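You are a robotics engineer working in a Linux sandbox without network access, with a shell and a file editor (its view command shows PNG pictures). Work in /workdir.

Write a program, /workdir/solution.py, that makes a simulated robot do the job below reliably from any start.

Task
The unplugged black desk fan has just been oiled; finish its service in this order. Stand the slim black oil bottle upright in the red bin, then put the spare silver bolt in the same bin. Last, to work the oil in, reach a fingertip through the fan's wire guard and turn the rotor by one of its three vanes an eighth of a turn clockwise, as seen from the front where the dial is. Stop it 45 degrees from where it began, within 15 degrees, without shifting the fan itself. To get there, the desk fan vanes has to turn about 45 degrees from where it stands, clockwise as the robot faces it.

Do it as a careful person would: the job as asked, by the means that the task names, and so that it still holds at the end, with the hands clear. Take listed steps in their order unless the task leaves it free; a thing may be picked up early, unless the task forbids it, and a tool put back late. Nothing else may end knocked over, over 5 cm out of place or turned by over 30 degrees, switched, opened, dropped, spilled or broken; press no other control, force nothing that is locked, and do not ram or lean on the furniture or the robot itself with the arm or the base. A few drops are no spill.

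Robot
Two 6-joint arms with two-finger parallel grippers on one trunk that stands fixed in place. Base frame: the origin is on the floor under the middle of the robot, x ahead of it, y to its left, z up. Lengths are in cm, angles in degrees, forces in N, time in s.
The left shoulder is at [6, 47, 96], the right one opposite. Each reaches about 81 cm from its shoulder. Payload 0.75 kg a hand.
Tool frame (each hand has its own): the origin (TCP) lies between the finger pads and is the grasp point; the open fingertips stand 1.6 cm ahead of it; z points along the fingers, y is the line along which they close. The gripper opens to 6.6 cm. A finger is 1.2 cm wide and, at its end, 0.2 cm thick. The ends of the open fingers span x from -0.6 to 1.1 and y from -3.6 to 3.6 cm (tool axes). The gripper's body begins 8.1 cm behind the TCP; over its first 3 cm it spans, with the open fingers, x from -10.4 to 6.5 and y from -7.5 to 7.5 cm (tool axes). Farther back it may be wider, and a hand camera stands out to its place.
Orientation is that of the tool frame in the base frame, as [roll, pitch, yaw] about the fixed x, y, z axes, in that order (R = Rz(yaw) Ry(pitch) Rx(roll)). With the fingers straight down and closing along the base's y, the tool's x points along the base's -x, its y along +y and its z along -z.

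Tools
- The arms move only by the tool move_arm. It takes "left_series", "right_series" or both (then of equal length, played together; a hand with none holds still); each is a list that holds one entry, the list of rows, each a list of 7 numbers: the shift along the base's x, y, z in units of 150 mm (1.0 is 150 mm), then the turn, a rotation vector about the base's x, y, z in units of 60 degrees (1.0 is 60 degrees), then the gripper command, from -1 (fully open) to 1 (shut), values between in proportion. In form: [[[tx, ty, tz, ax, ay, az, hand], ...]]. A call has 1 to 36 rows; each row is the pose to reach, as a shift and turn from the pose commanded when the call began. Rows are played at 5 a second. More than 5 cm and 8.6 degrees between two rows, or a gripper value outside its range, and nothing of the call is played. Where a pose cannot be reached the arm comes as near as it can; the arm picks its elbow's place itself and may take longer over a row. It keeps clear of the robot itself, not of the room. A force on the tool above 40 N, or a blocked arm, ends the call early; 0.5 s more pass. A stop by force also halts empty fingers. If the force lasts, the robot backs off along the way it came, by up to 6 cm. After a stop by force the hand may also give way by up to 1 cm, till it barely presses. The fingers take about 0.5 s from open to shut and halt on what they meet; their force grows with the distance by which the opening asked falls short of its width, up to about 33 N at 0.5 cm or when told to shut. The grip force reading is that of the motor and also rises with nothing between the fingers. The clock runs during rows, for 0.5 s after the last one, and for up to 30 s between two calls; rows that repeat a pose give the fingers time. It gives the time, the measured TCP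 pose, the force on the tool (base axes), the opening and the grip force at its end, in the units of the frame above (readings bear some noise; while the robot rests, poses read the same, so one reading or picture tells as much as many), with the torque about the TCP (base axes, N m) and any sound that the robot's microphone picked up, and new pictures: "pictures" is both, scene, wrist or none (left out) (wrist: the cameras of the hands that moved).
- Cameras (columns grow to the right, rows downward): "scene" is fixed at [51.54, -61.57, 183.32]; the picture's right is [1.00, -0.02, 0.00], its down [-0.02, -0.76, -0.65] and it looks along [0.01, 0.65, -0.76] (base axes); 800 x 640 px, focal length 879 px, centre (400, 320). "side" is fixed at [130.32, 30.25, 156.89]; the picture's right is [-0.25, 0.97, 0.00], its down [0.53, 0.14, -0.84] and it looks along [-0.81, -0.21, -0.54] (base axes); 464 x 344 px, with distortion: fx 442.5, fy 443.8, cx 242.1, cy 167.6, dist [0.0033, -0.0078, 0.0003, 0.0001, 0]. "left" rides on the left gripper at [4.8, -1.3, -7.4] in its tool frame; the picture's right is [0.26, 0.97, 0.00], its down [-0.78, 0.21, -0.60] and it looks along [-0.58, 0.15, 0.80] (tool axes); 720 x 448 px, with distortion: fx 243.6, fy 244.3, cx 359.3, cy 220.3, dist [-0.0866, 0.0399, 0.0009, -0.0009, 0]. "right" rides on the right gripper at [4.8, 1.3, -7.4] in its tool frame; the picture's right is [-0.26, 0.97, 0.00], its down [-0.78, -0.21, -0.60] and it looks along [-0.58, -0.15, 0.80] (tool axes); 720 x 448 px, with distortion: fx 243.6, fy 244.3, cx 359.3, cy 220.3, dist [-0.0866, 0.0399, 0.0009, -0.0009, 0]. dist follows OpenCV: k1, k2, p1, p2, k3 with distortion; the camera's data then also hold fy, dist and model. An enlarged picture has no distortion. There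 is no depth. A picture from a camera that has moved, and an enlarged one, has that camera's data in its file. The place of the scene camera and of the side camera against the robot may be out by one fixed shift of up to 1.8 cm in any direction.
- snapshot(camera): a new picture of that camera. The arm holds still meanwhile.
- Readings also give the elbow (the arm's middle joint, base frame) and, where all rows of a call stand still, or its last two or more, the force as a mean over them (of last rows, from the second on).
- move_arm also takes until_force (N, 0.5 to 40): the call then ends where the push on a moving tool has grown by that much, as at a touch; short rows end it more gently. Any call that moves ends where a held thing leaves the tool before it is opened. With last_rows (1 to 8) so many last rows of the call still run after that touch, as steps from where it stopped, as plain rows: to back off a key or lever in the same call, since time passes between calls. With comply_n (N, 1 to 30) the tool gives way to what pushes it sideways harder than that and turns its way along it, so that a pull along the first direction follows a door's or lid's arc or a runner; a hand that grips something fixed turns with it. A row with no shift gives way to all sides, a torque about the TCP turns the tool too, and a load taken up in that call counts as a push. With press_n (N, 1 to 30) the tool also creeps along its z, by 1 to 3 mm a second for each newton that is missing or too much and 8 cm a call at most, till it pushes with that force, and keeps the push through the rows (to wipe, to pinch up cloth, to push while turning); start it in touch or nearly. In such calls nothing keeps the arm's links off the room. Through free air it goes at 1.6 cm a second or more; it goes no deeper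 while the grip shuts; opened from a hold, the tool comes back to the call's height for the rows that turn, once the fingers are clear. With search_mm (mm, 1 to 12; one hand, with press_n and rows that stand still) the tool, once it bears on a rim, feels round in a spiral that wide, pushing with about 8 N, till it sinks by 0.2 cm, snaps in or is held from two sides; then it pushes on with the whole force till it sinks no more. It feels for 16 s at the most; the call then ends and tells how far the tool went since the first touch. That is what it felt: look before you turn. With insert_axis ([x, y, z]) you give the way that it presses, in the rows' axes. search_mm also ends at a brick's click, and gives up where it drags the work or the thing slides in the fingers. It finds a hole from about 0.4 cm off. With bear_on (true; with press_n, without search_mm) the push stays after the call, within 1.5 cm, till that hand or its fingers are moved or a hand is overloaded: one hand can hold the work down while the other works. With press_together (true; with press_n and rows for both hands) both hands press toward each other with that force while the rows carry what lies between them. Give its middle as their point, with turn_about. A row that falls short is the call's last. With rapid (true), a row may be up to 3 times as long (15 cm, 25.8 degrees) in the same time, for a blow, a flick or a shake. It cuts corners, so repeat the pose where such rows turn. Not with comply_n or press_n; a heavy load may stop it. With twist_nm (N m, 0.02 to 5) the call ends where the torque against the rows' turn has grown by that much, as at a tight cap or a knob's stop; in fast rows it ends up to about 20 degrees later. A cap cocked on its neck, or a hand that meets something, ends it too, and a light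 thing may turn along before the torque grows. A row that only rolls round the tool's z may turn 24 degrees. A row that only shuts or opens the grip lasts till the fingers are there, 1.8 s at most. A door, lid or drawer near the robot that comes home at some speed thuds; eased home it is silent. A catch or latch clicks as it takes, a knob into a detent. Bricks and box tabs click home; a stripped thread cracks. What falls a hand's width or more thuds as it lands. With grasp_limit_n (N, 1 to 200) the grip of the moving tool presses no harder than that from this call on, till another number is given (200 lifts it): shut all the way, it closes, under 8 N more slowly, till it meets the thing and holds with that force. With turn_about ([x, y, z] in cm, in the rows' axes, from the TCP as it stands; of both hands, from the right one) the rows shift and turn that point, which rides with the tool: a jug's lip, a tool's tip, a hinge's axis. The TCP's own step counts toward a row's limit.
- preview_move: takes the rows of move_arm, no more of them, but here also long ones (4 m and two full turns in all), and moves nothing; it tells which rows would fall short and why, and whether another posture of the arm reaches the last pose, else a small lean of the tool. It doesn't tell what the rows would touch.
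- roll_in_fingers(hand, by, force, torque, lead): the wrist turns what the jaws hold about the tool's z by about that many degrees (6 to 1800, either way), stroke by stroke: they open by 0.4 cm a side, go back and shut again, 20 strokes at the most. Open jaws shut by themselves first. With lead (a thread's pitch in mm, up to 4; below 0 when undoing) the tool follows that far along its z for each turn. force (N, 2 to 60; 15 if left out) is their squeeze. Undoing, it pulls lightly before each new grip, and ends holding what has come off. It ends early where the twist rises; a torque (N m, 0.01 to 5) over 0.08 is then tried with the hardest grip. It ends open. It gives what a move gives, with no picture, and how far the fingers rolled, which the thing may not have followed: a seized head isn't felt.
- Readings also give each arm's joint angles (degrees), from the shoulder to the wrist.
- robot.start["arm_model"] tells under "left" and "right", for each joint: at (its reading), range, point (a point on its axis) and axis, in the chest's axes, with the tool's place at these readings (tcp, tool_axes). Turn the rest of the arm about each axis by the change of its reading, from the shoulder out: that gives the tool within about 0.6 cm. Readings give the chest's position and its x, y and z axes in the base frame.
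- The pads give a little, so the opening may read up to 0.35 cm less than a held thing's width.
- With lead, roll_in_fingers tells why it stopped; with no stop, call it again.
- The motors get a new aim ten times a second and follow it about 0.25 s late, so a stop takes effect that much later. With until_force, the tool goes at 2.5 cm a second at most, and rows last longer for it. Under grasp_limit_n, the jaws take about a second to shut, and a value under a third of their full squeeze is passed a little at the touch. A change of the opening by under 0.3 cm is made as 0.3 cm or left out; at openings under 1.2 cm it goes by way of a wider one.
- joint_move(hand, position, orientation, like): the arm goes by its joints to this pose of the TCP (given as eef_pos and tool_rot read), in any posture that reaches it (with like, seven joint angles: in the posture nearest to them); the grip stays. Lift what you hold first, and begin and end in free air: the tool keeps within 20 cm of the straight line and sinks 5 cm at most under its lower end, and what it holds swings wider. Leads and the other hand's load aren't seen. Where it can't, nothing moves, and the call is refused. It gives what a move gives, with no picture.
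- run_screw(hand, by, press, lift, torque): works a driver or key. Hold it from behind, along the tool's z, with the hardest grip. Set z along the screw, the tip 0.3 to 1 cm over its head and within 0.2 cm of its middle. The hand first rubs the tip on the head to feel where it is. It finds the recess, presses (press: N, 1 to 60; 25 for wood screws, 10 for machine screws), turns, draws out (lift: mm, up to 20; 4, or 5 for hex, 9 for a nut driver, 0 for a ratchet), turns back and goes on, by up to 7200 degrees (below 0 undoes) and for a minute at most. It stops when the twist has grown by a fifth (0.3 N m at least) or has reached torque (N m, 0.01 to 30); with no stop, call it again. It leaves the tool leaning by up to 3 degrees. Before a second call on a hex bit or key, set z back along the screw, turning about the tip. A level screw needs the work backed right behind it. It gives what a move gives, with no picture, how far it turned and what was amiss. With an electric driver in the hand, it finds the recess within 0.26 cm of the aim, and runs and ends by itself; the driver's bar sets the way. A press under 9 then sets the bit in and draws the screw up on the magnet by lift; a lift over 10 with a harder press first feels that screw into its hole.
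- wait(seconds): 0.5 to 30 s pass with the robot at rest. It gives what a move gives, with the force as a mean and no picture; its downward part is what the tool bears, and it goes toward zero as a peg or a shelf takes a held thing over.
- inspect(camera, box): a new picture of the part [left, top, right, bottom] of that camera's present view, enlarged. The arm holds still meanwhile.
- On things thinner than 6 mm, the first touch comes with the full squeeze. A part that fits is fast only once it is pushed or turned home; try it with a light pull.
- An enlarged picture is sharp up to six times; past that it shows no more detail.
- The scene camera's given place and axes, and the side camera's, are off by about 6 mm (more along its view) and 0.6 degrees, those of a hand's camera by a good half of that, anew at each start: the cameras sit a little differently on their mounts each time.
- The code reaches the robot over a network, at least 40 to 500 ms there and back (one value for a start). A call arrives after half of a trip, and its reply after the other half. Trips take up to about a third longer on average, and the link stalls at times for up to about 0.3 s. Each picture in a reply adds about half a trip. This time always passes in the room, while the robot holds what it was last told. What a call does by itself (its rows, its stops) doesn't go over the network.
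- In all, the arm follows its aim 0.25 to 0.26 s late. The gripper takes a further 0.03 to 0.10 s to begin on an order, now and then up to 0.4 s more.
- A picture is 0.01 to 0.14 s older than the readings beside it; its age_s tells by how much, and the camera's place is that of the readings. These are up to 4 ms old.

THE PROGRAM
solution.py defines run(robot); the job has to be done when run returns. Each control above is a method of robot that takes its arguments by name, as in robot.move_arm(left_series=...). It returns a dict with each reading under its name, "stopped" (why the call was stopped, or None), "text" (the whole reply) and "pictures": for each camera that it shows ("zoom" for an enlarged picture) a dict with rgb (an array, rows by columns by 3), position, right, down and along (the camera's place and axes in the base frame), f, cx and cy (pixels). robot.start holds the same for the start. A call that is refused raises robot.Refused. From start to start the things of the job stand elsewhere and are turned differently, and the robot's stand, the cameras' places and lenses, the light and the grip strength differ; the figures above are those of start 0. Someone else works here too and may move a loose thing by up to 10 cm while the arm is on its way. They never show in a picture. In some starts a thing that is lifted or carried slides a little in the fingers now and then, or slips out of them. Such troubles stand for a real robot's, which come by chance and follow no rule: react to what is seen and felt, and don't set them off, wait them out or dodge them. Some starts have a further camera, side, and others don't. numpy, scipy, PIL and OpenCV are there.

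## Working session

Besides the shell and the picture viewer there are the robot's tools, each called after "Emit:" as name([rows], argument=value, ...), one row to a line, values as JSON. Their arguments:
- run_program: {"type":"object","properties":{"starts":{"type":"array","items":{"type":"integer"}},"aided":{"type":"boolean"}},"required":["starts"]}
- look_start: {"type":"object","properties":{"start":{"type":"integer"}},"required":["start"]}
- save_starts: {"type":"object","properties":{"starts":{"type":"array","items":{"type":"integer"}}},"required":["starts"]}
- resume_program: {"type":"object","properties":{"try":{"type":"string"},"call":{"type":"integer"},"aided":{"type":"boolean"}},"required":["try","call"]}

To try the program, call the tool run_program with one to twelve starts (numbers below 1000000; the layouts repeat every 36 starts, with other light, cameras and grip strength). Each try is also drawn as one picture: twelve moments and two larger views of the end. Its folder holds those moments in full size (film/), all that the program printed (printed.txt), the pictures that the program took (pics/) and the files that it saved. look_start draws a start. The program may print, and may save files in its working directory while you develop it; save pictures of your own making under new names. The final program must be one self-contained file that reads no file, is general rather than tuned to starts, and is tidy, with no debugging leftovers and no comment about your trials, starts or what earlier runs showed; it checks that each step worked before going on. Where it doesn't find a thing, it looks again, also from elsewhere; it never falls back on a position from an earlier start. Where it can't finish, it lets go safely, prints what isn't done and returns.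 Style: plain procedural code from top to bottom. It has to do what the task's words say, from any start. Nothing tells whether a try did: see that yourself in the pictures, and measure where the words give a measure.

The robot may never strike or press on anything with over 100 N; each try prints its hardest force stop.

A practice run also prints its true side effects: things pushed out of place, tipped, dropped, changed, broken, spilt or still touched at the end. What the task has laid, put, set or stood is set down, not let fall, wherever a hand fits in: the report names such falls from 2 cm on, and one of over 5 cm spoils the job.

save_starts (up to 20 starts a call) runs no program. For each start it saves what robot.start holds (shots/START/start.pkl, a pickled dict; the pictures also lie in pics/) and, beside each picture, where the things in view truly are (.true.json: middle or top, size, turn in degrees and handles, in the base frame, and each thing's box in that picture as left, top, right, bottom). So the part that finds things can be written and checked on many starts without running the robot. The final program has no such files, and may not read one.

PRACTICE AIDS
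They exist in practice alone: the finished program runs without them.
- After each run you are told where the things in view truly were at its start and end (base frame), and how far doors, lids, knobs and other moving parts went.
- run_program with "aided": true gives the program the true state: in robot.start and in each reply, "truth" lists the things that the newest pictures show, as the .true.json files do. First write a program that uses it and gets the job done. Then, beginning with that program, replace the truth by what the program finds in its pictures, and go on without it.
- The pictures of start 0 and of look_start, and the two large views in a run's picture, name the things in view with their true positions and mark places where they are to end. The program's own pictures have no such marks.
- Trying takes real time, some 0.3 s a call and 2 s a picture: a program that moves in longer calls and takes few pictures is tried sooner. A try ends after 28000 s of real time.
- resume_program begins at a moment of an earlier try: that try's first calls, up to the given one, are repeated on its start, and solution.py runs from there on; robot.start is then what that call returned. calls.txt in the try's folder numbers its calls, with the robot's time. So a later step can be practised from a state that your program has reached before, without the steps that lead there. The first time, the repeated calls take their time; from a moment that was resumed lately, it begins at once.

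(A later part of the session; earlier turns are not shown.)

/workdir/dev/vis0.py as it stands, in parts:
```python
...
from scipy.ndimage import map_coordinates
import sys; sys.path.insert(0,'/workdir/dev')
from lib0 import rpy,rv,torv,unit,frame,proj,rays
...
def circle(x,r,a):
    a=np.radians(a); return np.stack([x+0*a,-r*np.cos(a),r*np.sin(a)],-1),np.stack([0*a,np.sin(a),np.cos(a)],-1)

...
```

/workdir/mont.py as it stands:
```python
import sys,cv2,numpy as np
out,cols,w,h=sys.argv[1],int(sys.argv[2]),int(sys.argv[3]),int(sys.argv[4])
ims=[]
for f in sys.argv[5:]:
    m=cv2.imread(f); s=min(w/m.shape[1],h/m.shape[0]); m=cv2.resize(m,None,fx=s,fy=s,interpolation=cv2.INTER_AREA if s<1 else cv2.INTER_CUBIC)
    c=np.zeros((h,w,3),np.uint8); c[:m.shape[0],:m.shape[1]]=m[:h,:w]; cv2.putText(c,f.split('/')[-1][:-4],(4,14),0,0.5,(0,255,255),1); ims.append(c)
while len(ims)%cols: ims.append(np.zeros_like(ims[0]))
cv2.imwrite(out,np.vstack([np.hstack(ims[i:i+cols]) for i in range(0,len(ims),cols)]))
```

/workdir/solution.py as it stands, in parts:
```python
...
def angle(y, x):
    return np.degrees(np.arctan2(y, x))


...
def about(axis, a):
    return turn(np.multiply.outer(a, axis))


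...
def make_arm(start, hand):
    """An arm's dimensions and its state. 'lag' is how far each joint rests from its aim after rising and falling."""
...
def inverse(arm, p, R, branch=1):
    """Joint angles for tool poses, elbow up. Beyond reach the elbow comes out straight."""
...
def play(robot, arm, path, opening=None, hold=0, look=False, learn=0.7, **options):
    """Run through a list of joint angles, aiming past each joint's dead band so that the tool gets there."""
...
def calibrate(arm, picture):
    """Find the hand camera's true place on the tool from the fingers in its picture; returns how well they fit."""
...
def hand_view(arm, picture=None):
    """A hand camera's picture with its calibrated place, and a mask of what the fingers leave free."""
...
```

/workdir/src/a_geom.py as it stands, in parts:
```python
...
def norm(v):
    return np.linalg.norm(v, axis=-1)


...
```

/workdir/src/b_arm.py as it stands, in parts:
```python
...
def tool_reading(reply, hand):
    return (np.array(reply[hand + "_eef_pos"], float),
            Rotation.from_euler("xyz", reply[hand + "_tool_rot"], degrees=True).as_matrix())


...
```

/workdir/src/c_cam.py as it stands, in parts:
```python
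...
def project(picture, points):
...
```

View /workdir/v/m.png

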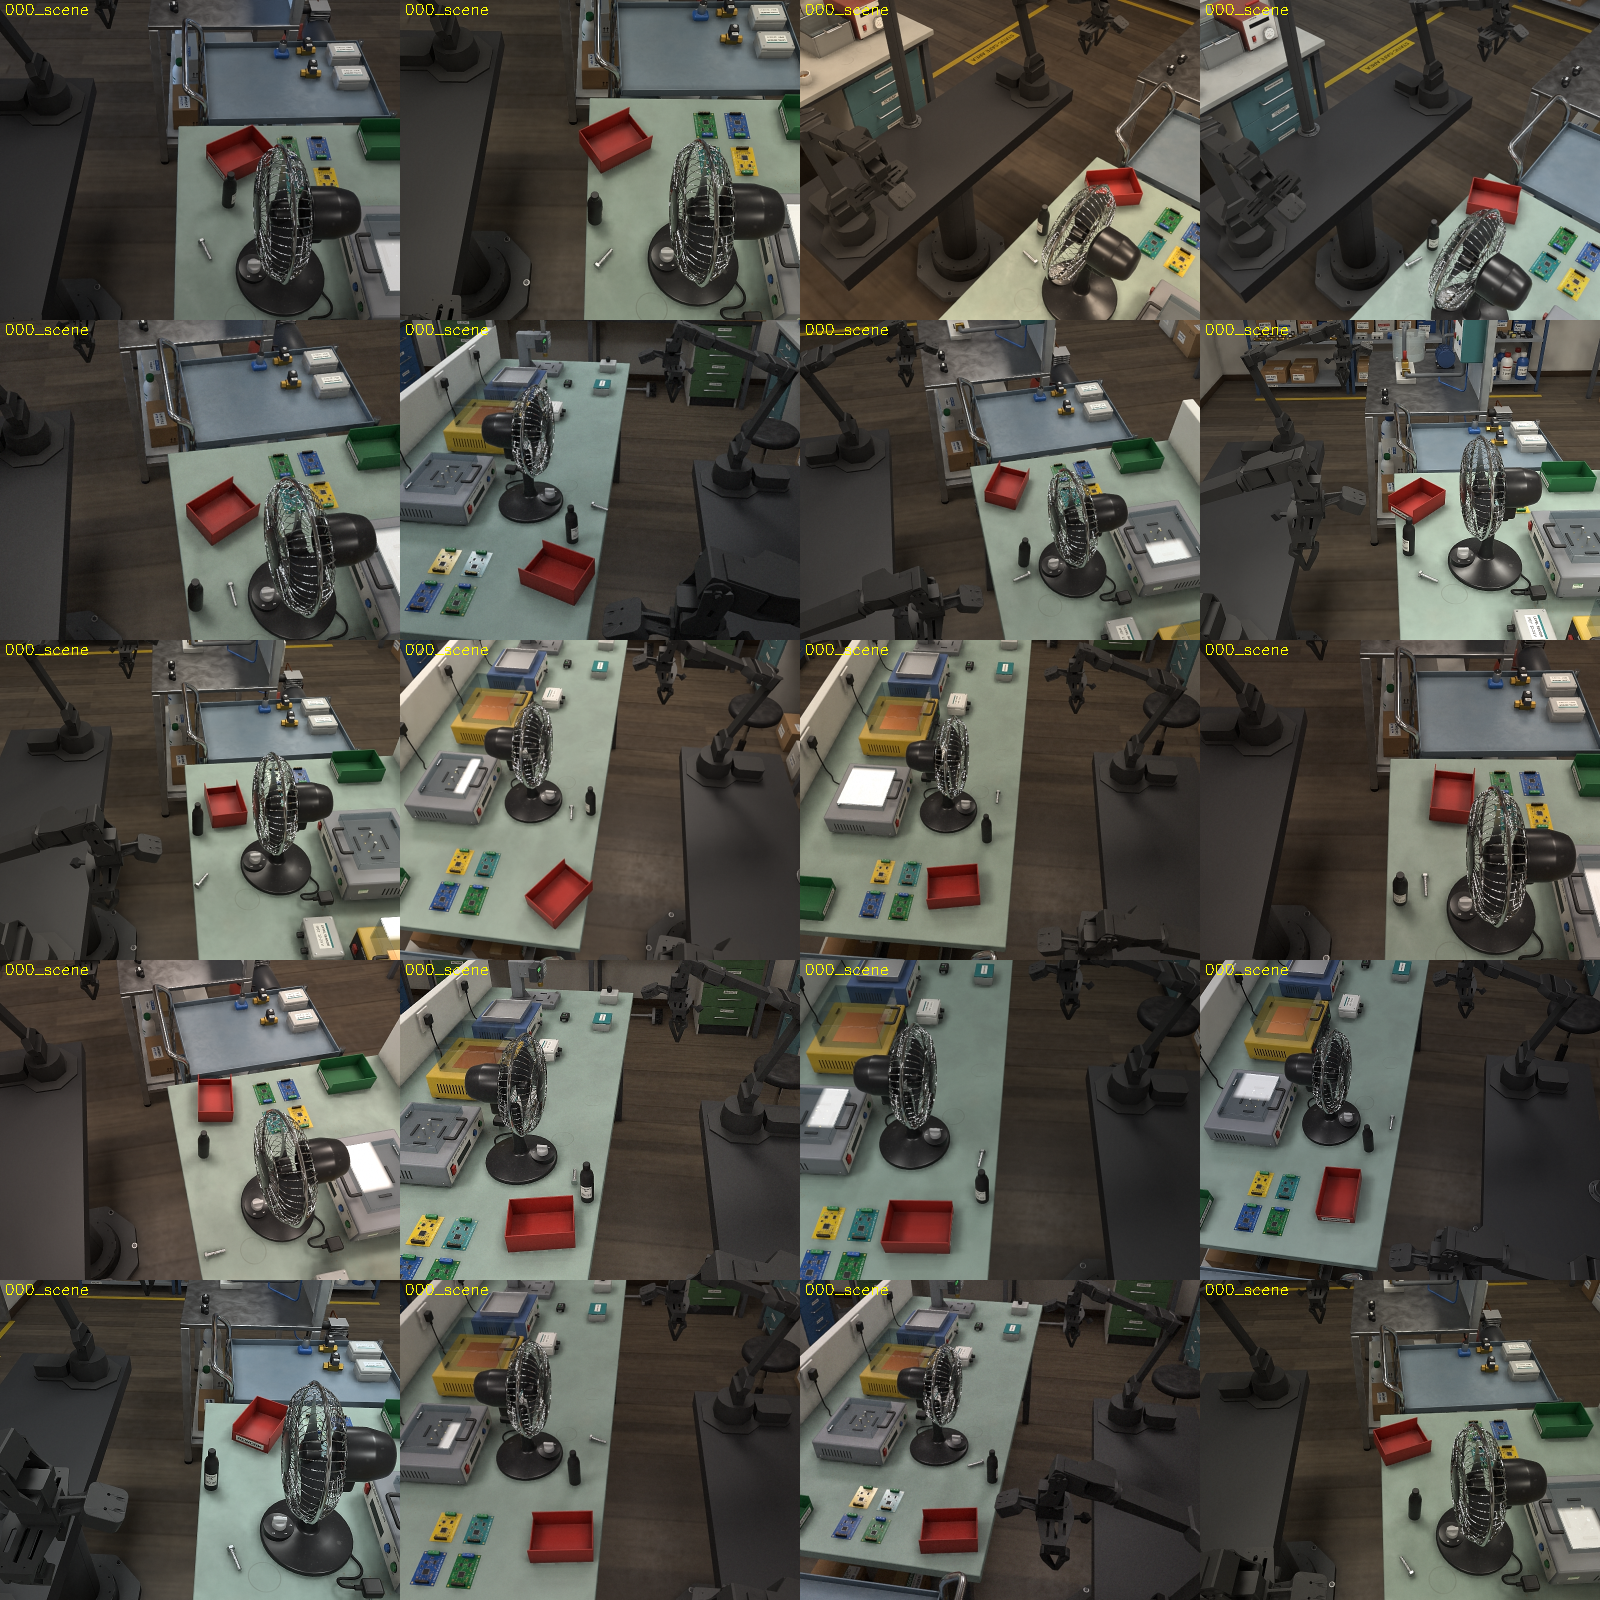

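```bash
cd /workdir && cat > dev/lay.py <<'E'
import json,pickle,numpy as np
def layout(i):
    T=json.load(open(f'/workdir/shots/{i}/pics/000_scene.true.json'))['things']
    g=lambda n:[t for t in T if n in t['name'] and 'centre' in t]
    return {k:(g(n) or [None])[0] for k,n in(('bottle','bottle'),('bolt','bolt'),('bin','bin'),('fan','vanes'))}
def start(i): return pickle.load(open(f'/workdir/shots/{i}/start.pkl','rb'))
if __name__=='__main__':
    for i in range(20):
        L=layout(i); s=start(i)
        print(i,*[f"{k} {L[k]['centre'][:2]} {L[k].get('yaw','')}" if L[k] else f'{k} none' for k in L],s['chest position'],list(s['pictures']))
E
python dev/lay.py; python mont.py v/m.png 3 600 374 $(for i in 0 1 2 3 4 5; do echo shots/$i/pics/000_left.png shots/$i/pics/000_right.png; done)
```

```text
0 bottle [61.9, 5.4] 70.0 bolt [55.5, -8.7] -67.0 bin [66.0, 20.6] -60.0 fan [69.3, -15.0]  [-0.01, -0.01, 95.99] ['scene', 'right', 'left', 'side']
1 bottle [50.1, -9.5] 113.0 bolt [52.4, -19.7] 49.0 bin [55.3, 12.7] 121.0 fan [69.3, -20.0]  [0.02, -0.01, 96.0] ['scene', 'right', 'left', 'side']
2 bottle [52.6, -9.8] -23.0 bolt [55.5, -19.8] 169.0 bin [61.0, 18.0] -45.0 fan [69.3, -20.0]  [-0.01, -0.01, 96.01] ['scene', 'right', 'left', 'side']
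3 bottle [51.2, -13.0] 49.0 bolt [50.5, -21.2] 73.0 bin [56.9, 12.6] 113.0 fan [69.3, -25.0]  [-0.01, -0.0, 96.01] ['scene', 'right', 'left', 'side']
4 bottle [50.0, -13.6] 174.0 bolt [59.1, -12.5] -87.0 bin [60.6, 10.3] 118.0 fan [69.3, -15.0]  [0.02, -0.02, 96.0] ['scene', 'right', 'left', 'side']
5 bottle [56.6, -8.9] -124.0 bolt [50.4, -24.4] 161.0 bin [57.9, 5.6] 71.0 fan [69.3, -25.0]  [-0.0, -0.02, 95.99] ['scene', 'right', 'left', 'side']
6 bottle [58.5, -15.5] 109.0 bolt [56.7, -20.5] -168.0 bin [59.6, 15.6] 149.0 fan [69.3, -20.0]  [-0.01, -0.01, 96.0] ['scene', 'right', 'left', 'side']
7 bottle [51.5, -14.6] -51.0 bolt [56.4, -25.4] -31.0 bin [55.4, 8.0] -46.0 fan [69.3, -20.0]  [0.02, 0.0, 95.99] ['scene', 'right', 'left', 'side']
8 bottle [50.7, -4.8] -174.0 bolt [50.7, -24.0] 52.0 bin [60.5, 5.1] -175.0 fan [69.3, -20.0]  [0.01, -0.01, 95.98] ['scene', 'right', 'left', 'side']
9 bottle [51.5, -17.2] 123.0 bolt [58.3, -15.7] 97.0 bin [55.9, 16.0] -34.0 fan [69.3, -20.0]  [-0.0, -0.0, 96.02] ['scene', 'right', 'left', 'side']
10 bottle [57.6, -8.1] 4.0 bolt [55.8, -28.1] 89.0 bin [65.7, 13.1] 101.0 fan [69.3, -20.0]  [0.0, -0.01, 95.99] ['scene', 'right', 'left', 'side']
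11 bottle [51.4, -12.2] -6.0 bolt [57.6, -8.5] -90.0 bin [65.9, 18.8] 172.0 fan [69.3, -15.0]  [0.01, -0.0, 95.99] ['scene', 'right', 'left', 'side']
12 bottle [55.4, 0.5] 179.0 bolt [52.5, -29.7] 3.0 bin [63.1, 19.5] 169.0 fan [69.3, -20.0]  [-0.01, 0.02, 95.99] ['scene', 'right', 'left', 'side']
13 bottle [51.5, -7.0] 177.0 bolt [56.2, -14.5] -83.0 bin [61.1, 4.6] -78.0 fan [69.3, -20.0]  [-0.01, -0.0, 96.01] ['scene', 'right', 'left', 'side']
14 bottle [51.1, -1.6] 160.0 bolt [52.8, -14.4] 82.0 bin [66.0, 9.0] -87.0 fan [69.3, -20.0]  [-0.0, -0.01, 95.98] ['scene', 'right', 'left', 'side']
15 bottle [57.6, -5.5] 10.0 bolt [51.5, -17.3] 90.0 bin [63.1, 14.7] -177.0 fan [69.3, -15.0]  [-0.01, -0.01, 96.0] ['scene', 'right', 'left', 'side']
16 bottle [50.8, -6.1] 0.0 bolt [56.6, -27.2] -70.0 bin [65.1, 16.6] -29.0 fan [69.3, -20.0]  [0.0, -0.01, 96.01] ['scene', 'right', 'left', 'side']
17 bottle [57.3, -10.5] 28.0 bolt [52.1, -28.3] 162.0 bin [57.8, 10.1] 96.0 fan [69.3, -20.0]  [0.01, -0.02, 95.98] ['scene', 'right', 'left', 'side']
18 bottle [51.2, -1.3] -74.0 bolt [58.2, -8.0] 28.0 bin [59.1, 23.6] 102.0 fan [69.3, -15.0]  [-0.02, -0.01, 96.0] ['scene', 'right', 'left', 'side']
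19 bottle [57.2, -12.1] 173.0 bolt [54.0, -27.0] 117.0 bin [55.1, 14.2] 109.0 fan [69.3, -20.0]  [0.0, 0.0, 96.01] ['scene', 'right', 'left', 'side']
```

View /workdir/v/m.png

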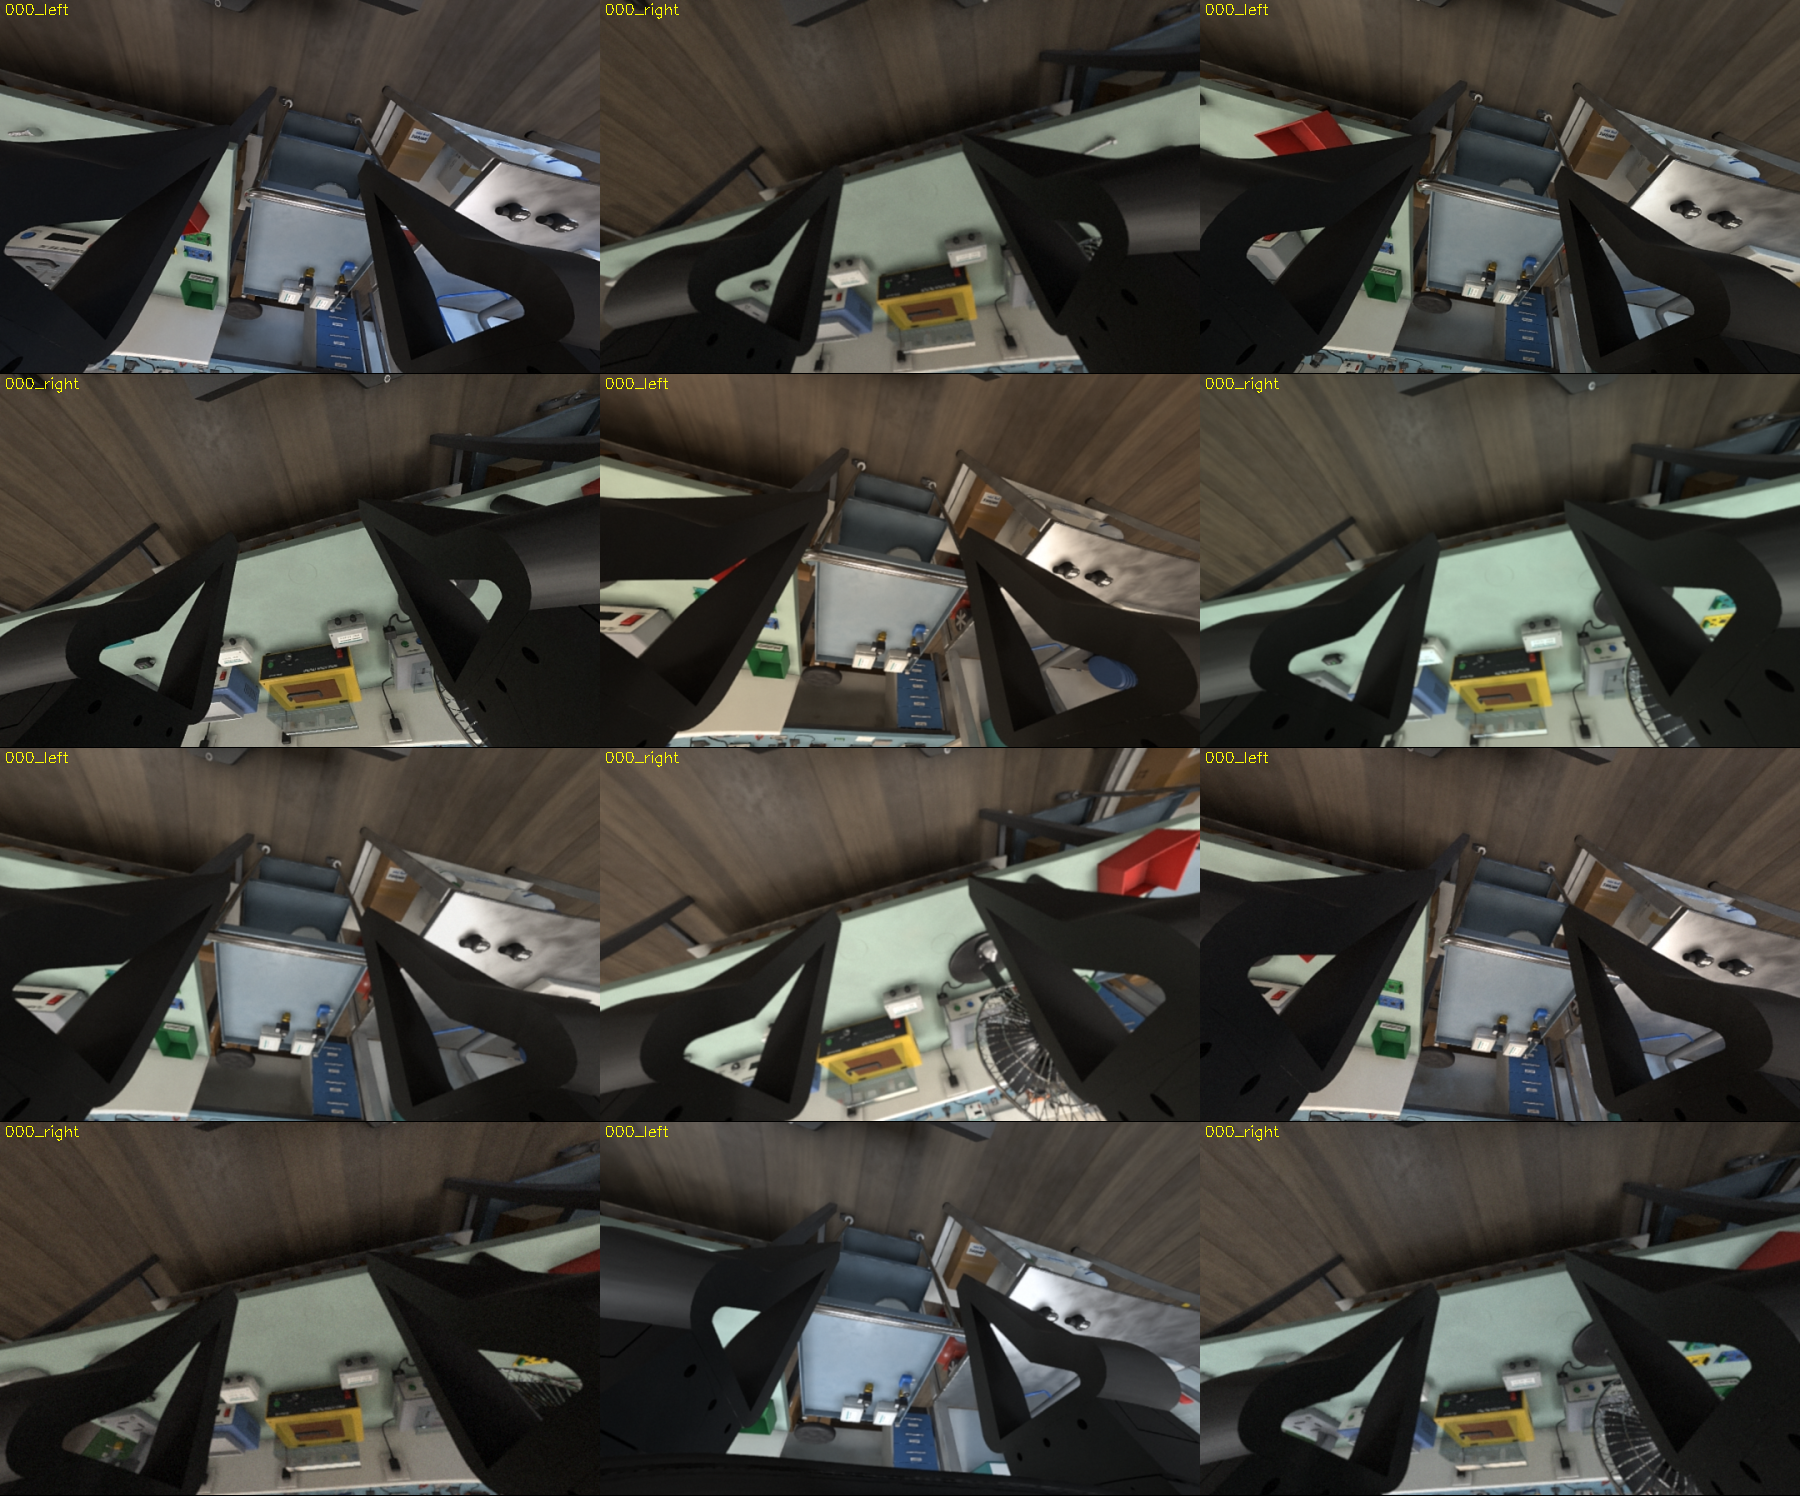

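```bash
cd /workdir
ls runs/015_start12/pics/*right.png | wc -l; f=($(ls runs/015_start12/pics/*right.png)); python mont.py v/m.png 2 720 448 ${f[1]} ${f[7]} ${f[14]} ${f[20]} ${f[24]} $(ls runs/003_start1/pics/*right.png | sed -n 3p)
```

```text
25
```

View /workdir/v/m.png

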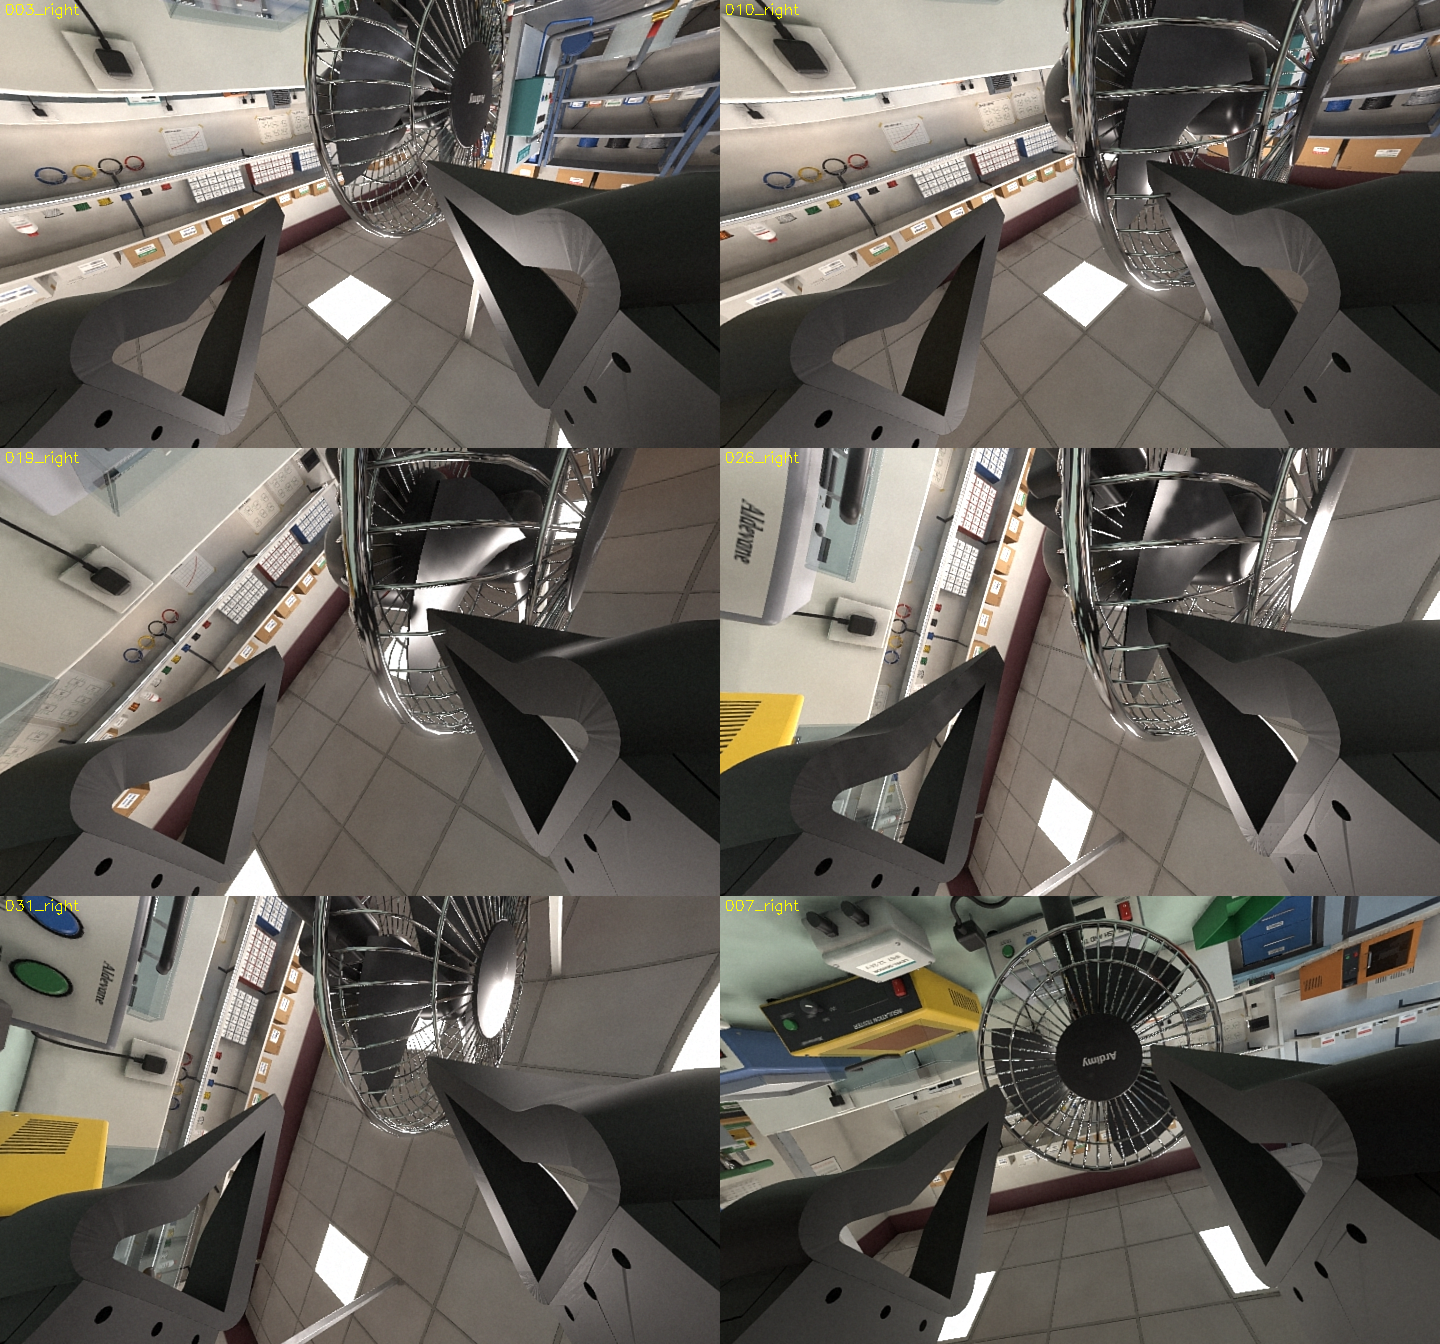

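```bash
cd /workdir && cat > dev/env.py <<'E'
"""dev environment: loads src/*.py into one namespace"""
import glob,pickle,json,sys,time
sys.path.insert(0,'/workdir/dev')
for _f in sorted(glob.glob('/workdir/src/[a-z]_*.py')): exec(compile(open(_f).read(),_f,'exec'))
import lay
np.set_printoptions(precision=2,suppress=True,linewidth=200)
def bgr(pic,k=1): return cv2.resize(np.ascontiguousarray(pic['rgb'][:,:,::-1]),None,fx=k,fy=k,interpolation=cv2.INTER_CUBIC)
def dots(m,pic,P,col=(0,0,255),k=1,r=1):
    for u in project(pic,P).reshape(-1,2):
        if np.abs(u).max()<3000: cv2.circle(m,tuple(int(v*16) for v in u*k-.5),int(r*16),col,-1,cv2.LINE_AA,4)
    return m
def crop(m,pic,p,half,k=1,size=None):
    u=(project(pic,p)*k).astype(int); h=int(half*k*pic['f']/norm(np.array(p)-pic['position']))
    c=cv2.getRectSubPix(m,(2*h,2*h),(float(u[0]),float(u[1])))
    return cv2.resize(c,(size,size),interpolation=cv2.INTER_CUBIC) if size else c
def sheet(name,ims,cols):
    ims=list(ims)
    while len(ims)%cols: ims.append(np.zeros_like(ims[0]))
    cv2.imwrite('/workdir/v/'+name+'.png',np.vstack([np.hstack(ims[i:i+cols]) for i in range(0,len(ims),cols)]))
def label(m,s): cv2.putText(m,str(s),(4,14),0,0.45,(0,255,255),1,cv2.LINE_AA); return m
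E
cat > dev/g1.py <<'E'
from env import *
ims=[]
for i,h,c in((7,'right','scene'),(8,'right','scene'),(18,'left','scene'),(13,'right','scene'),(14,'right','scene'),(2,'right','scene')):
    s=lay.start(i); pic=s['pictures'][c]; p,R=tool_reading(s,h); k=3
    m=(255*(bgr(pic,k)/255)**0.5).astype(np.uint8)
    for z in(0,-5,-10,-15,-20):
        dots(m,pic,np.array([[x,0,z] for x in(-10,-5,0,5)])@R.T+p,(0,0,255),k,3)
        dots(m,pic,np.array([[0,y,z] for y in(-7.5,-5,5,7.5)])@R.T+p,(0,255,0),k,3)
    ims.append(label(crop(m,pic,p-9*R[:,2],17,k,560),f'{i} {R.T@pic["along"]}'))
sheet('m',ims,3)
E
cd dev && python g1.py; python -c "
import lay
print(lay.start(0)['arm_model']['right']['range'])"
```

```text
[[-175.0, 175.0], [-104.0, 70.0], [0.0, 0.0], [2.0, 178.0], [-175.0, 175.0], [-105.0, 126.0], [-175.0, 175.0]]
```

View /workdir/v/m.png

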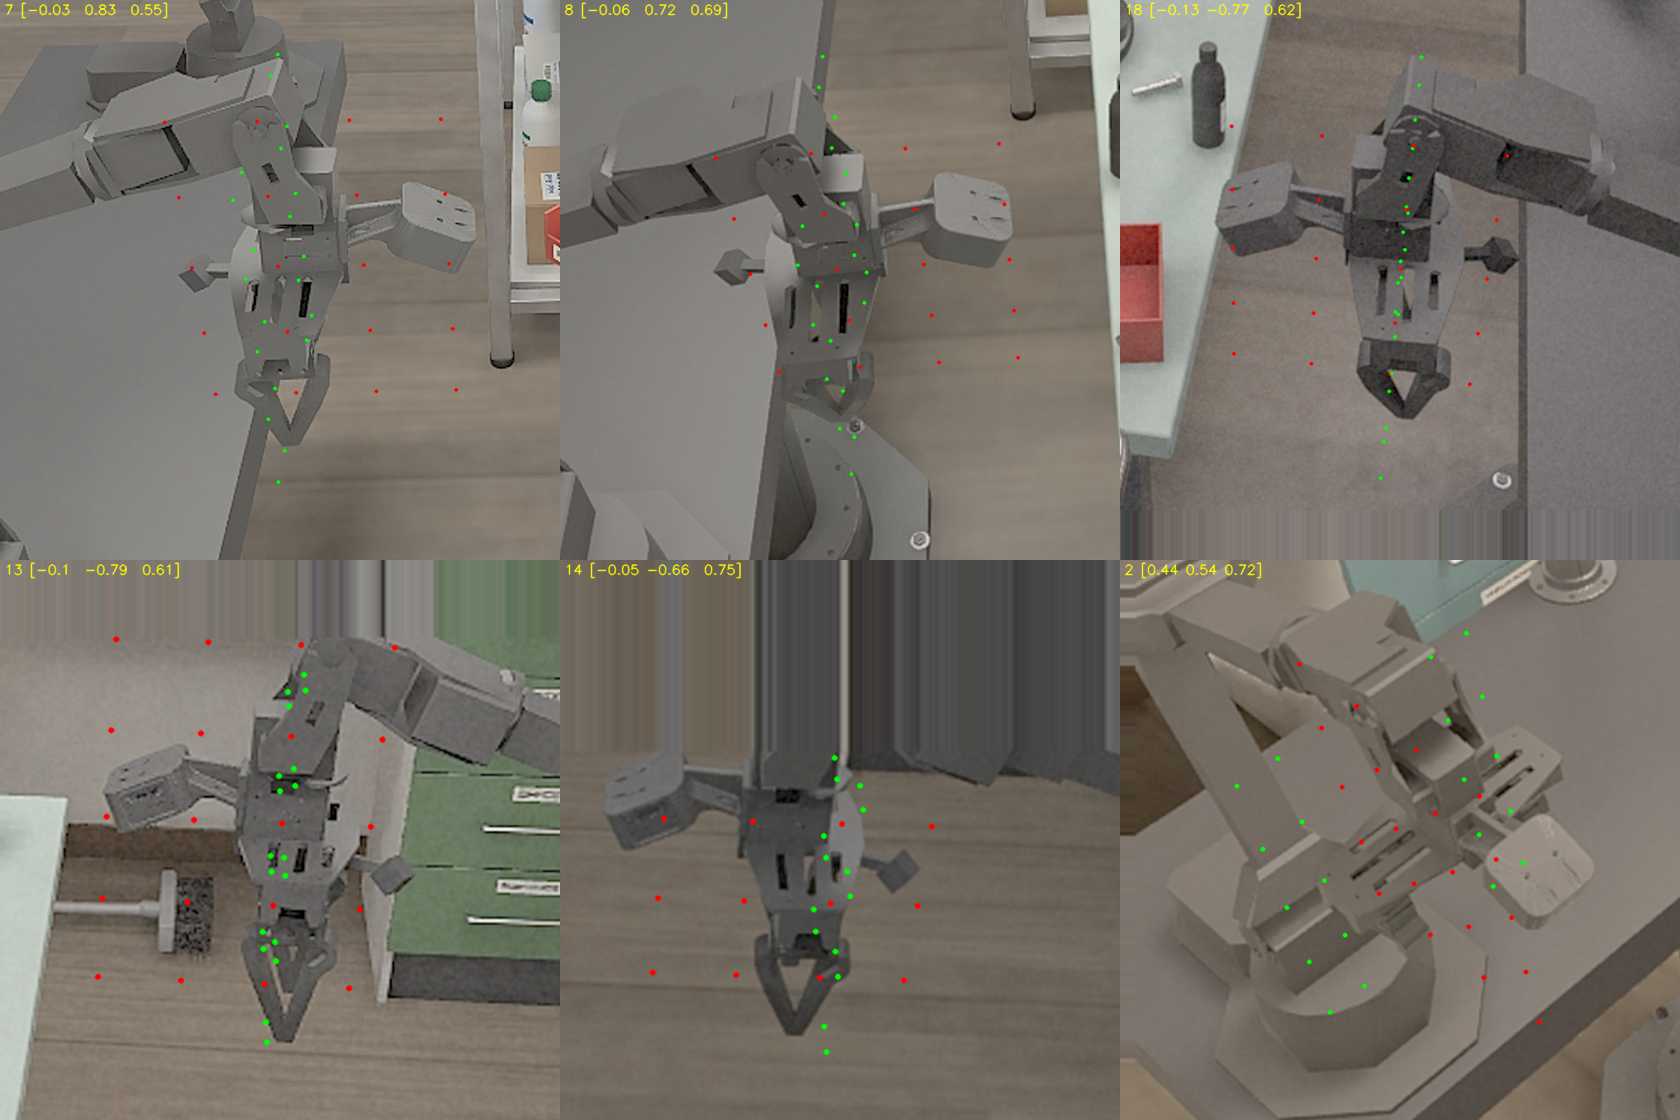

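```bash
cd /workdir/dev && cat > g2.py <<'E'
from env import *
ims=[]
for name,half in(('bolt',7),('bottle',10)):
  for i in range(20):
    s=lay.start(i); pic=s['pictures']['scene']; t=lay.layout(i)[name]
    ims.append(label(crop(bgr(pic),pic,t['centre'],half,1,180),i))
sheet('m',ims,10)
E
python g2.py
```

```text
(no output)
```

View /workdir/v/m.png

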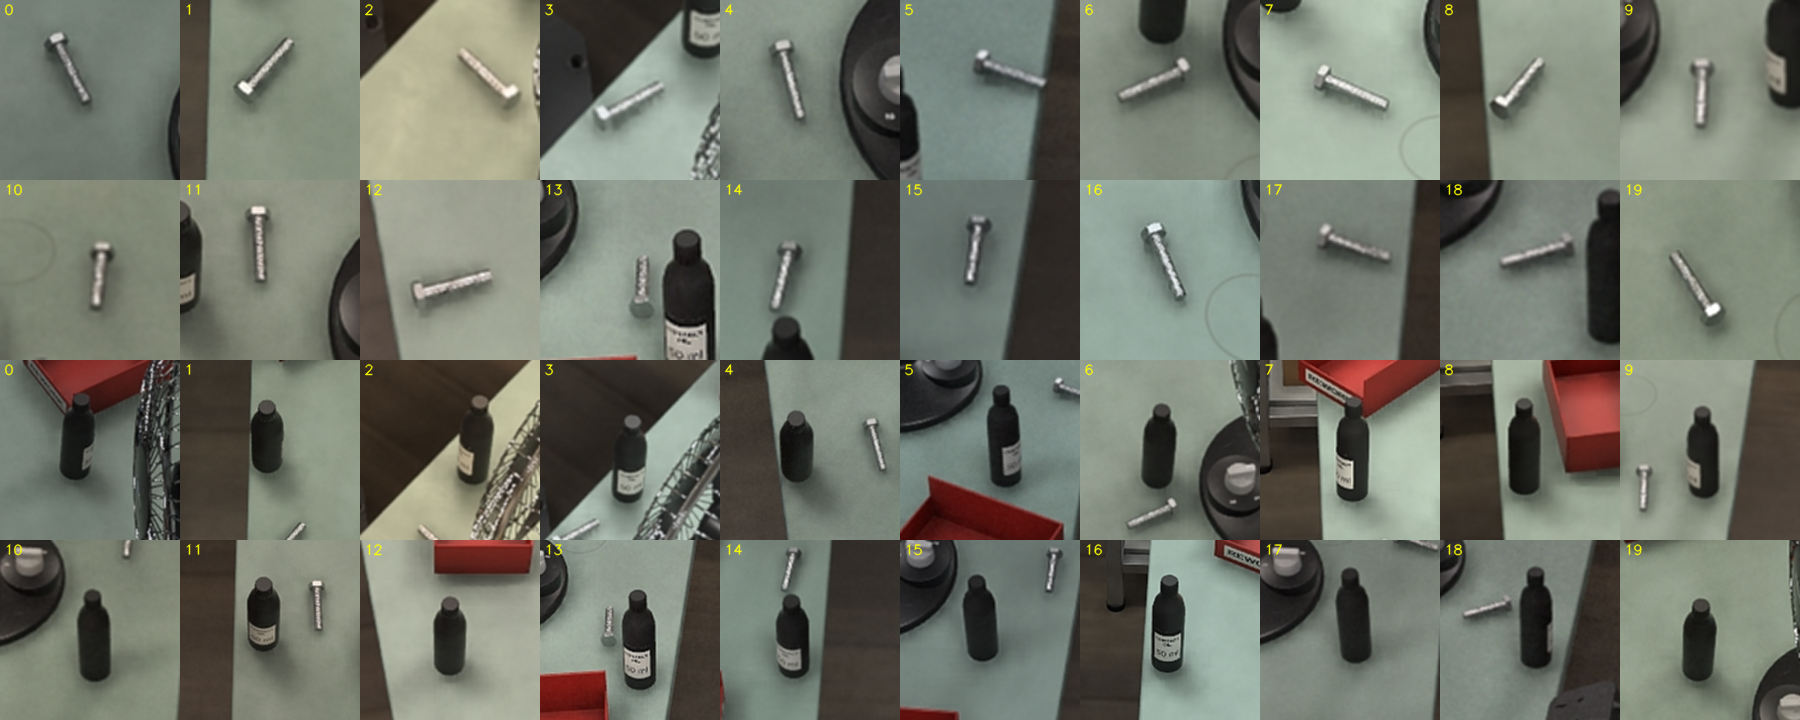

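```bash
cd /workdir && cat > dev/x15.py <<'E'
import pickle
def truth(r,name): return [t for t in r['truth'] if name in t['name'] and 'centre' in t][0]
def tool(head,tilt): return about(Z,head)@about(Y,180-tilt)
def run(robot):
    log=[]; arms={h:make_arm(robot.start,h) for h in('left','right')}
    for h,arm in arms.items():
        s=1 if h=='left' else -1
        calibrate(arm,robot.start['pictures'][h])
        q=inverse(arm,np.array([42,s*20,110.]),tool(-s*25,25)); print(q)
        play(robot,arm,np.linspace(arm['q'],q,15)[1:],look=True); arm['park']=q
        log.append(('survey',h,hand_view(arm),arm['pose'],arm['reply']['truth']))
    def zoom(cam,pic,c,half,tag,arm=None):
        u=project(pic,c); k=half*pic['f']/norm(c-pic['position']); H,W=pic['rgb'].shape[:2]
        r=robot.inspect(camera=cam,box=[int(max(0,u[0]-k*W/H)),int(max(0,u[1]-k)),int(min(W,u[0]+k*W/H)),int(min(H,u[1]+k))])
        z=r['pictures']['zoom']; log.append((tag,cam,hand_view(arm,z) if arm else z,arm and arm['pose'],r['truth']))
    if robot.start['time_s']==0 and 'side' in robot.start['pictures'] and abs(truth(robot.start,'bottle')['centre'][1]+7)<.1:
      for name,half in(('bottle',10),('bolt',8),('bin',14)):
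        c=np.array(truth(robot.start,name)['centre']); zoom('scene',robot.start['pictures']['scene'],c,half,name)
    for name,h,tilt,back,half in(('bottle','right',55,13,9),('bolt','right',25,11,5),('bin','left',30,20,0)):
        arm=arms[h]; c=np.array(truth(robot.start,name)['centre']); d=c-arm['shoulder']; R=tool(angle(d[1],d[0]),tilt)
        if name=='bolt' and norm(c-truth(robot.start,'bottle')['centre'])<14: back=20
        q=inverse(arm,c+(2*Z if name=='bottle' else 0)-back*R[:,2],R)
        play(robot,arm,np.linspace(arm['q'],q,12)[1:],look=True); v=hand_view(arm)
        log.append((name,h,v,arm['pose'],arm['reply']['truth']))
        if half: zoom(h,v,c,half,name+'z',arm)
        play(robot,arm,np.linspace(arm['q'],arm['park'],12)[1:])
    pickle.dump(log,open('log.pkl','wb'))
E
cat src/[a-d]_*.py dev/x15.py > solution.py
```

```text
(no output)
```

Emit:
run_program(starts=[13,0,3,5], aided=true)

```text
start 13: the program ran to its end; ended at 26 s after 13 calls; force stops 0; side effects: none; picture: runs/016_start13/film.png
truly, at the start (base frame, cm): sealed contact oil bottle middle [51.5, -7.0, 91.5], turned 177.0 degrees; rework bin top [61.1, 4.6, 85.3], turned -78.0 degrees; bolt middle [56.2, -14.5, 85.9], turned -83.0 degrees; rework bin middle [61.1, 4.6, 88.0], turned -78.0 degrees; desk fan vanes middle [69.3, -20.0, 111.5], turned to -0.0 degrees (shut 0.0, open 180.0)
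truly, at the end (base frame, cm): sealed contact oil bottle middle [51.5, -7.0, 91.5], turned 177.0 degrees; rework bin top [61.1, 4.6, 85.3], turned -78.0 degrees; bolt middle [56.2, -14.5, 85.9], turned -83.0 degrees; rework bin middle [61.1, 4.6, 88.0], turned -78.0 degrees; desk fan vanes middle [69.3, -20.0, 111.5], turned to -0.0 degrees (shut 0.0, open 180.0); desk fan speed dial middle [66.5, -20.0, 89.7], turned to 0.0 degrees (shut 0.0, open 120.0); desk fan middle [73.5, -20.0, 104.9], turned -90.0 degrees
truly, parts that move: desk fan vanes turns from 0 (shut) to 180 (open) degrees: -0 at the start, -0 to -0 on the way, -0 at the end; desk fan speed dial turns from 0 (shut) to 120 (open) degrees: 0 at the start, 0 to 0 on the way, 0 at the end; programming jig flash key slides from 0 (shut) to 3 (open) mm: -0 at the start, -0 to -0 on the way, -0 at the end; programming jig power switch turns from -7 (shut) to 7 (open) degrees: -7 at the start, -7 to -7 on the way, -7 at the end; programming jig test key slides from 0 (shut) to 3 (open) mm: -0 at the start, -0 to -0 on the way, -0 at the end
[-39.56523156   1.76981217  83.86432026   6.48621105  70.19277853
 -15.45730305]
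[39.56520877  1.76590952 83.86756567 -6.48617444 70.19342899 15.45720014]

start 0: the program ran to its end; ended at 28 s after 10 calls; force stops 0; side effects: none; picture: runs/016_start0/film.png
truly, at the start (base frame, cm): sealed contact oil bottle middle [61.9, 5.4, 91.5], turned 70.0 degrees; rework bin top [66.0, 20.6, 85.3], turned -60.0 degrees; bolt middle [55.5, -8.7, 85.9], turned -67.0 degrees; rework bin middle [66.0, 20.6, 88.0], turned -60.0 degrees; desk fan vanes middle [69.3, -15.0, 111.5], turned to -0.0 degrees (shut 0.0, open 180.0)
truly, at the end (base frame, cm): sealed contact oil bottle middle [61.9, 5.4, 91.5], turned 70.0 degrees; rework bin top [66.0, 20.6, 85.3], turned -60.0 degrees; bolt middle [55.5, -8.7, 85.9], turned -67.0 degrees; rework bin middle [66.0, 20.6, 88.0], turned -60.0 degrees; desk fan vanes middle [69.3, -15.0, 111.5], turned to -0.0 degrees (shut 0.0, open 180.0); desk fan speed dial middle [66.5, -15.0, 89.7], turned to 0.0 degrees (shut 0.0, open 120.0); desk fan middle [73.5, -15.0, 104.9], turned -90.0 degrees
truly, parts that move: desk fan vanes turns from 0 (shut) to 180 (open) degrees: -0 at the start, -0 to -0 on the way, -0 at the end; desk fan speed dial turns from 0 (shut) to 120 (open) degrees: 0 at the start, 0 to 0 on the way, 0 at the end; programming jig power switch turns from -7 (shut) to 7 (open) degrees: -7 at the start, -7 to -7 on the way, -7 at the end; programming jig flash key slides from 0 (shut) to 3 (open) mm: -0 at the start, -0 to -0 on the way, -0 at the end; programming jig test key slides from 0 (shut) to 3 (open) mm: -0 at the start, -0 to -0 on the way, -0 at the end
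[-39.5548914    1.74109771  83.82962628   6.47916094  70.25461754
 -15.43880952]
[39.57720153  1.78532892 83.79214278 -6.48909024 70.25042491 15.46310142]

start 3: the program ran to its end; ended at 28 s after 10 calls; force stops 0; side effects: none; picture: runs/016_start3/film.png
truly, at the start (base frame, cm): sealed contact oil bottle middle [51.2, -13.0, 91.5], turned 49.0 degrees; rework bin top [56.9, 12.6, 85.3], turned 113.0 degrees; bolt middle [50.5, -21.2, 85.9], turned 73.0 degrees; rework bin middle [56.9, 12.6, 88.0], turned 113.0 degrees; desk fan vanes middle [69.3, -25.0, 111.5], turned to -0.0 degrees (shut 0.0, open 180.0)
truly, at the end (base frame, cm): sealed contact oil bottle middle [51.2, -13.0, 91.5], turned 49.0 degrees; rework bin top [56.9, 12.6, 85.3], turned 113.0 degrees; bolt middle [50.5, -21.2, 85.9], turned 73.0 degrees; rework bin middle [56.9, 12.6, 88.0], turned 113.0 degrees; desk fan vanes middle [69.3, -25.0, 111.5], turned to -0.0 degrees (shut 0.0, open 180.0); desk fan speed dial middle [66.5, -25.0, 89.7], turned to 0.0 degrees (shut 0.0, open 120.0); desk fan middle [73.5, -25.0, 104.9], turned -90.0 degrees
truly, parts that move: desk fan vanes turns from 0 (shut) to 180 (open) degrees: -0 at the start, -0 to -0 on the way, -0 at the end; desk fan speed dial turns from 0 (shut) to 120 (open) degrees: 0 at the start, 0 to 0 on the way, 0 at the end
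[-39.56519551   1.76286895  83.86590058   6.48597728  70.19810303
 -15.4566212 ]
[39.56688071  1.75756877 83.85527333 -6.4860593  70.21411833 15.45648341]

start 5: the program ran to its end; ended at 25 s after 10 calls; force stops 0; side effects: none; picture: runs/016_start5/film.png
truly, at the start (base frame, cm): sealed contact oil bottle middle [56.6, -8.9, 91.5], turned -124.0 degrees; rework bin top [57.9, 5.6, 85.3], turned 71.0 degrees; bolt middle [50.4, -24.4, 85.9], turned 161.0 degrees; rework bin middle [57.9, 5.6, 88.0], turned 71.0 degrees; desk fan vanes middle [69.3, -25.0, 111.5], turned to -0.0 degrees (shut 0.0, open 180.0)
truly, at the end (base frame, cm): sealed contact oil bottle middle [56.6, -8.9, 91.5], turned -124.0 degrees; rework bin top [57.9, 5.6, 85.3], turned 71.0 degrees; bolt middle [50.4, -24.4, 85.9], turned 161.0 degrees; rework bin middle [57.9, 5.6, 88.0], turned 71.0 degrees; desk fan vanes middle [69.3, -25.0, 111.5], turned to -0.0 degrees (shut 0.0, open 180.0); desk fan speed dial middle [66.5, -25.0, 89.7], turned to 0.0 degrees (shut 0.0, open 120.0); desk fan middle [73.5, -25.0, 104.9], turned -90.0 degrees
truly, parts that move: desk fan vanes turns from 0 (shut) to 180 (open) degrees: -0 at the start, -0 to -0 on the way, -0 at the end; desk fan speed dial turns from 0 (shut) to 120 (open) degrees: 0 at the start, 0 to 0 on the way, 0 at the end; programming jig power switch turns from -7 (shut) to 7 (open) degrees: -7 at the start, -7 to -7 on the way, -7 at the end; programming jig flash key slides from 0 (shut) to 3 (open) mm: -0 at the start, -0 to -0 on the way, -0 at the end; programming jig test key slides from 0 (shut) to 3 (open) mm: -0 at the start, -0 to -0 on the way, -0 at the end
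[-39.55280207   1.71430922  83.87038116   6.4788225   70.24050529
 -15.43828479]
[39.5991175   1.78432329 83.79756612 -6.49875387 70.24850682 15.48669986]
```

```bash
cd /workdir && ls runs/016_start13/pics/*.png; python mont.py v/m.png 3 640 420 $(ls runs/016_start13/pics/*.png | grep -v 000_)
```

```text
runs/016_start13/pics/000_left.png
runs/016_start13/pics/000_right.png
runs/016_start13/pics/000_scene.png
runs/016_start13/pics/000_side.png
runs/016_start13/pics/001_left.png
runs/016_start13/pics/002_right.png
runs/016_start13/pics/004_zoom.png
runs/016_start13/pics/005_zoom.png
runs/016_start13/pics/006_zoom.png
runs/016_start13/pics/007_right.png
runs/016_start13/pics/008_zoom.png
runs/016_start13/pics/011_right.png
runs/016_start13/pics/012_zoom.png
runs/016_start13/pics/015_left.png
```

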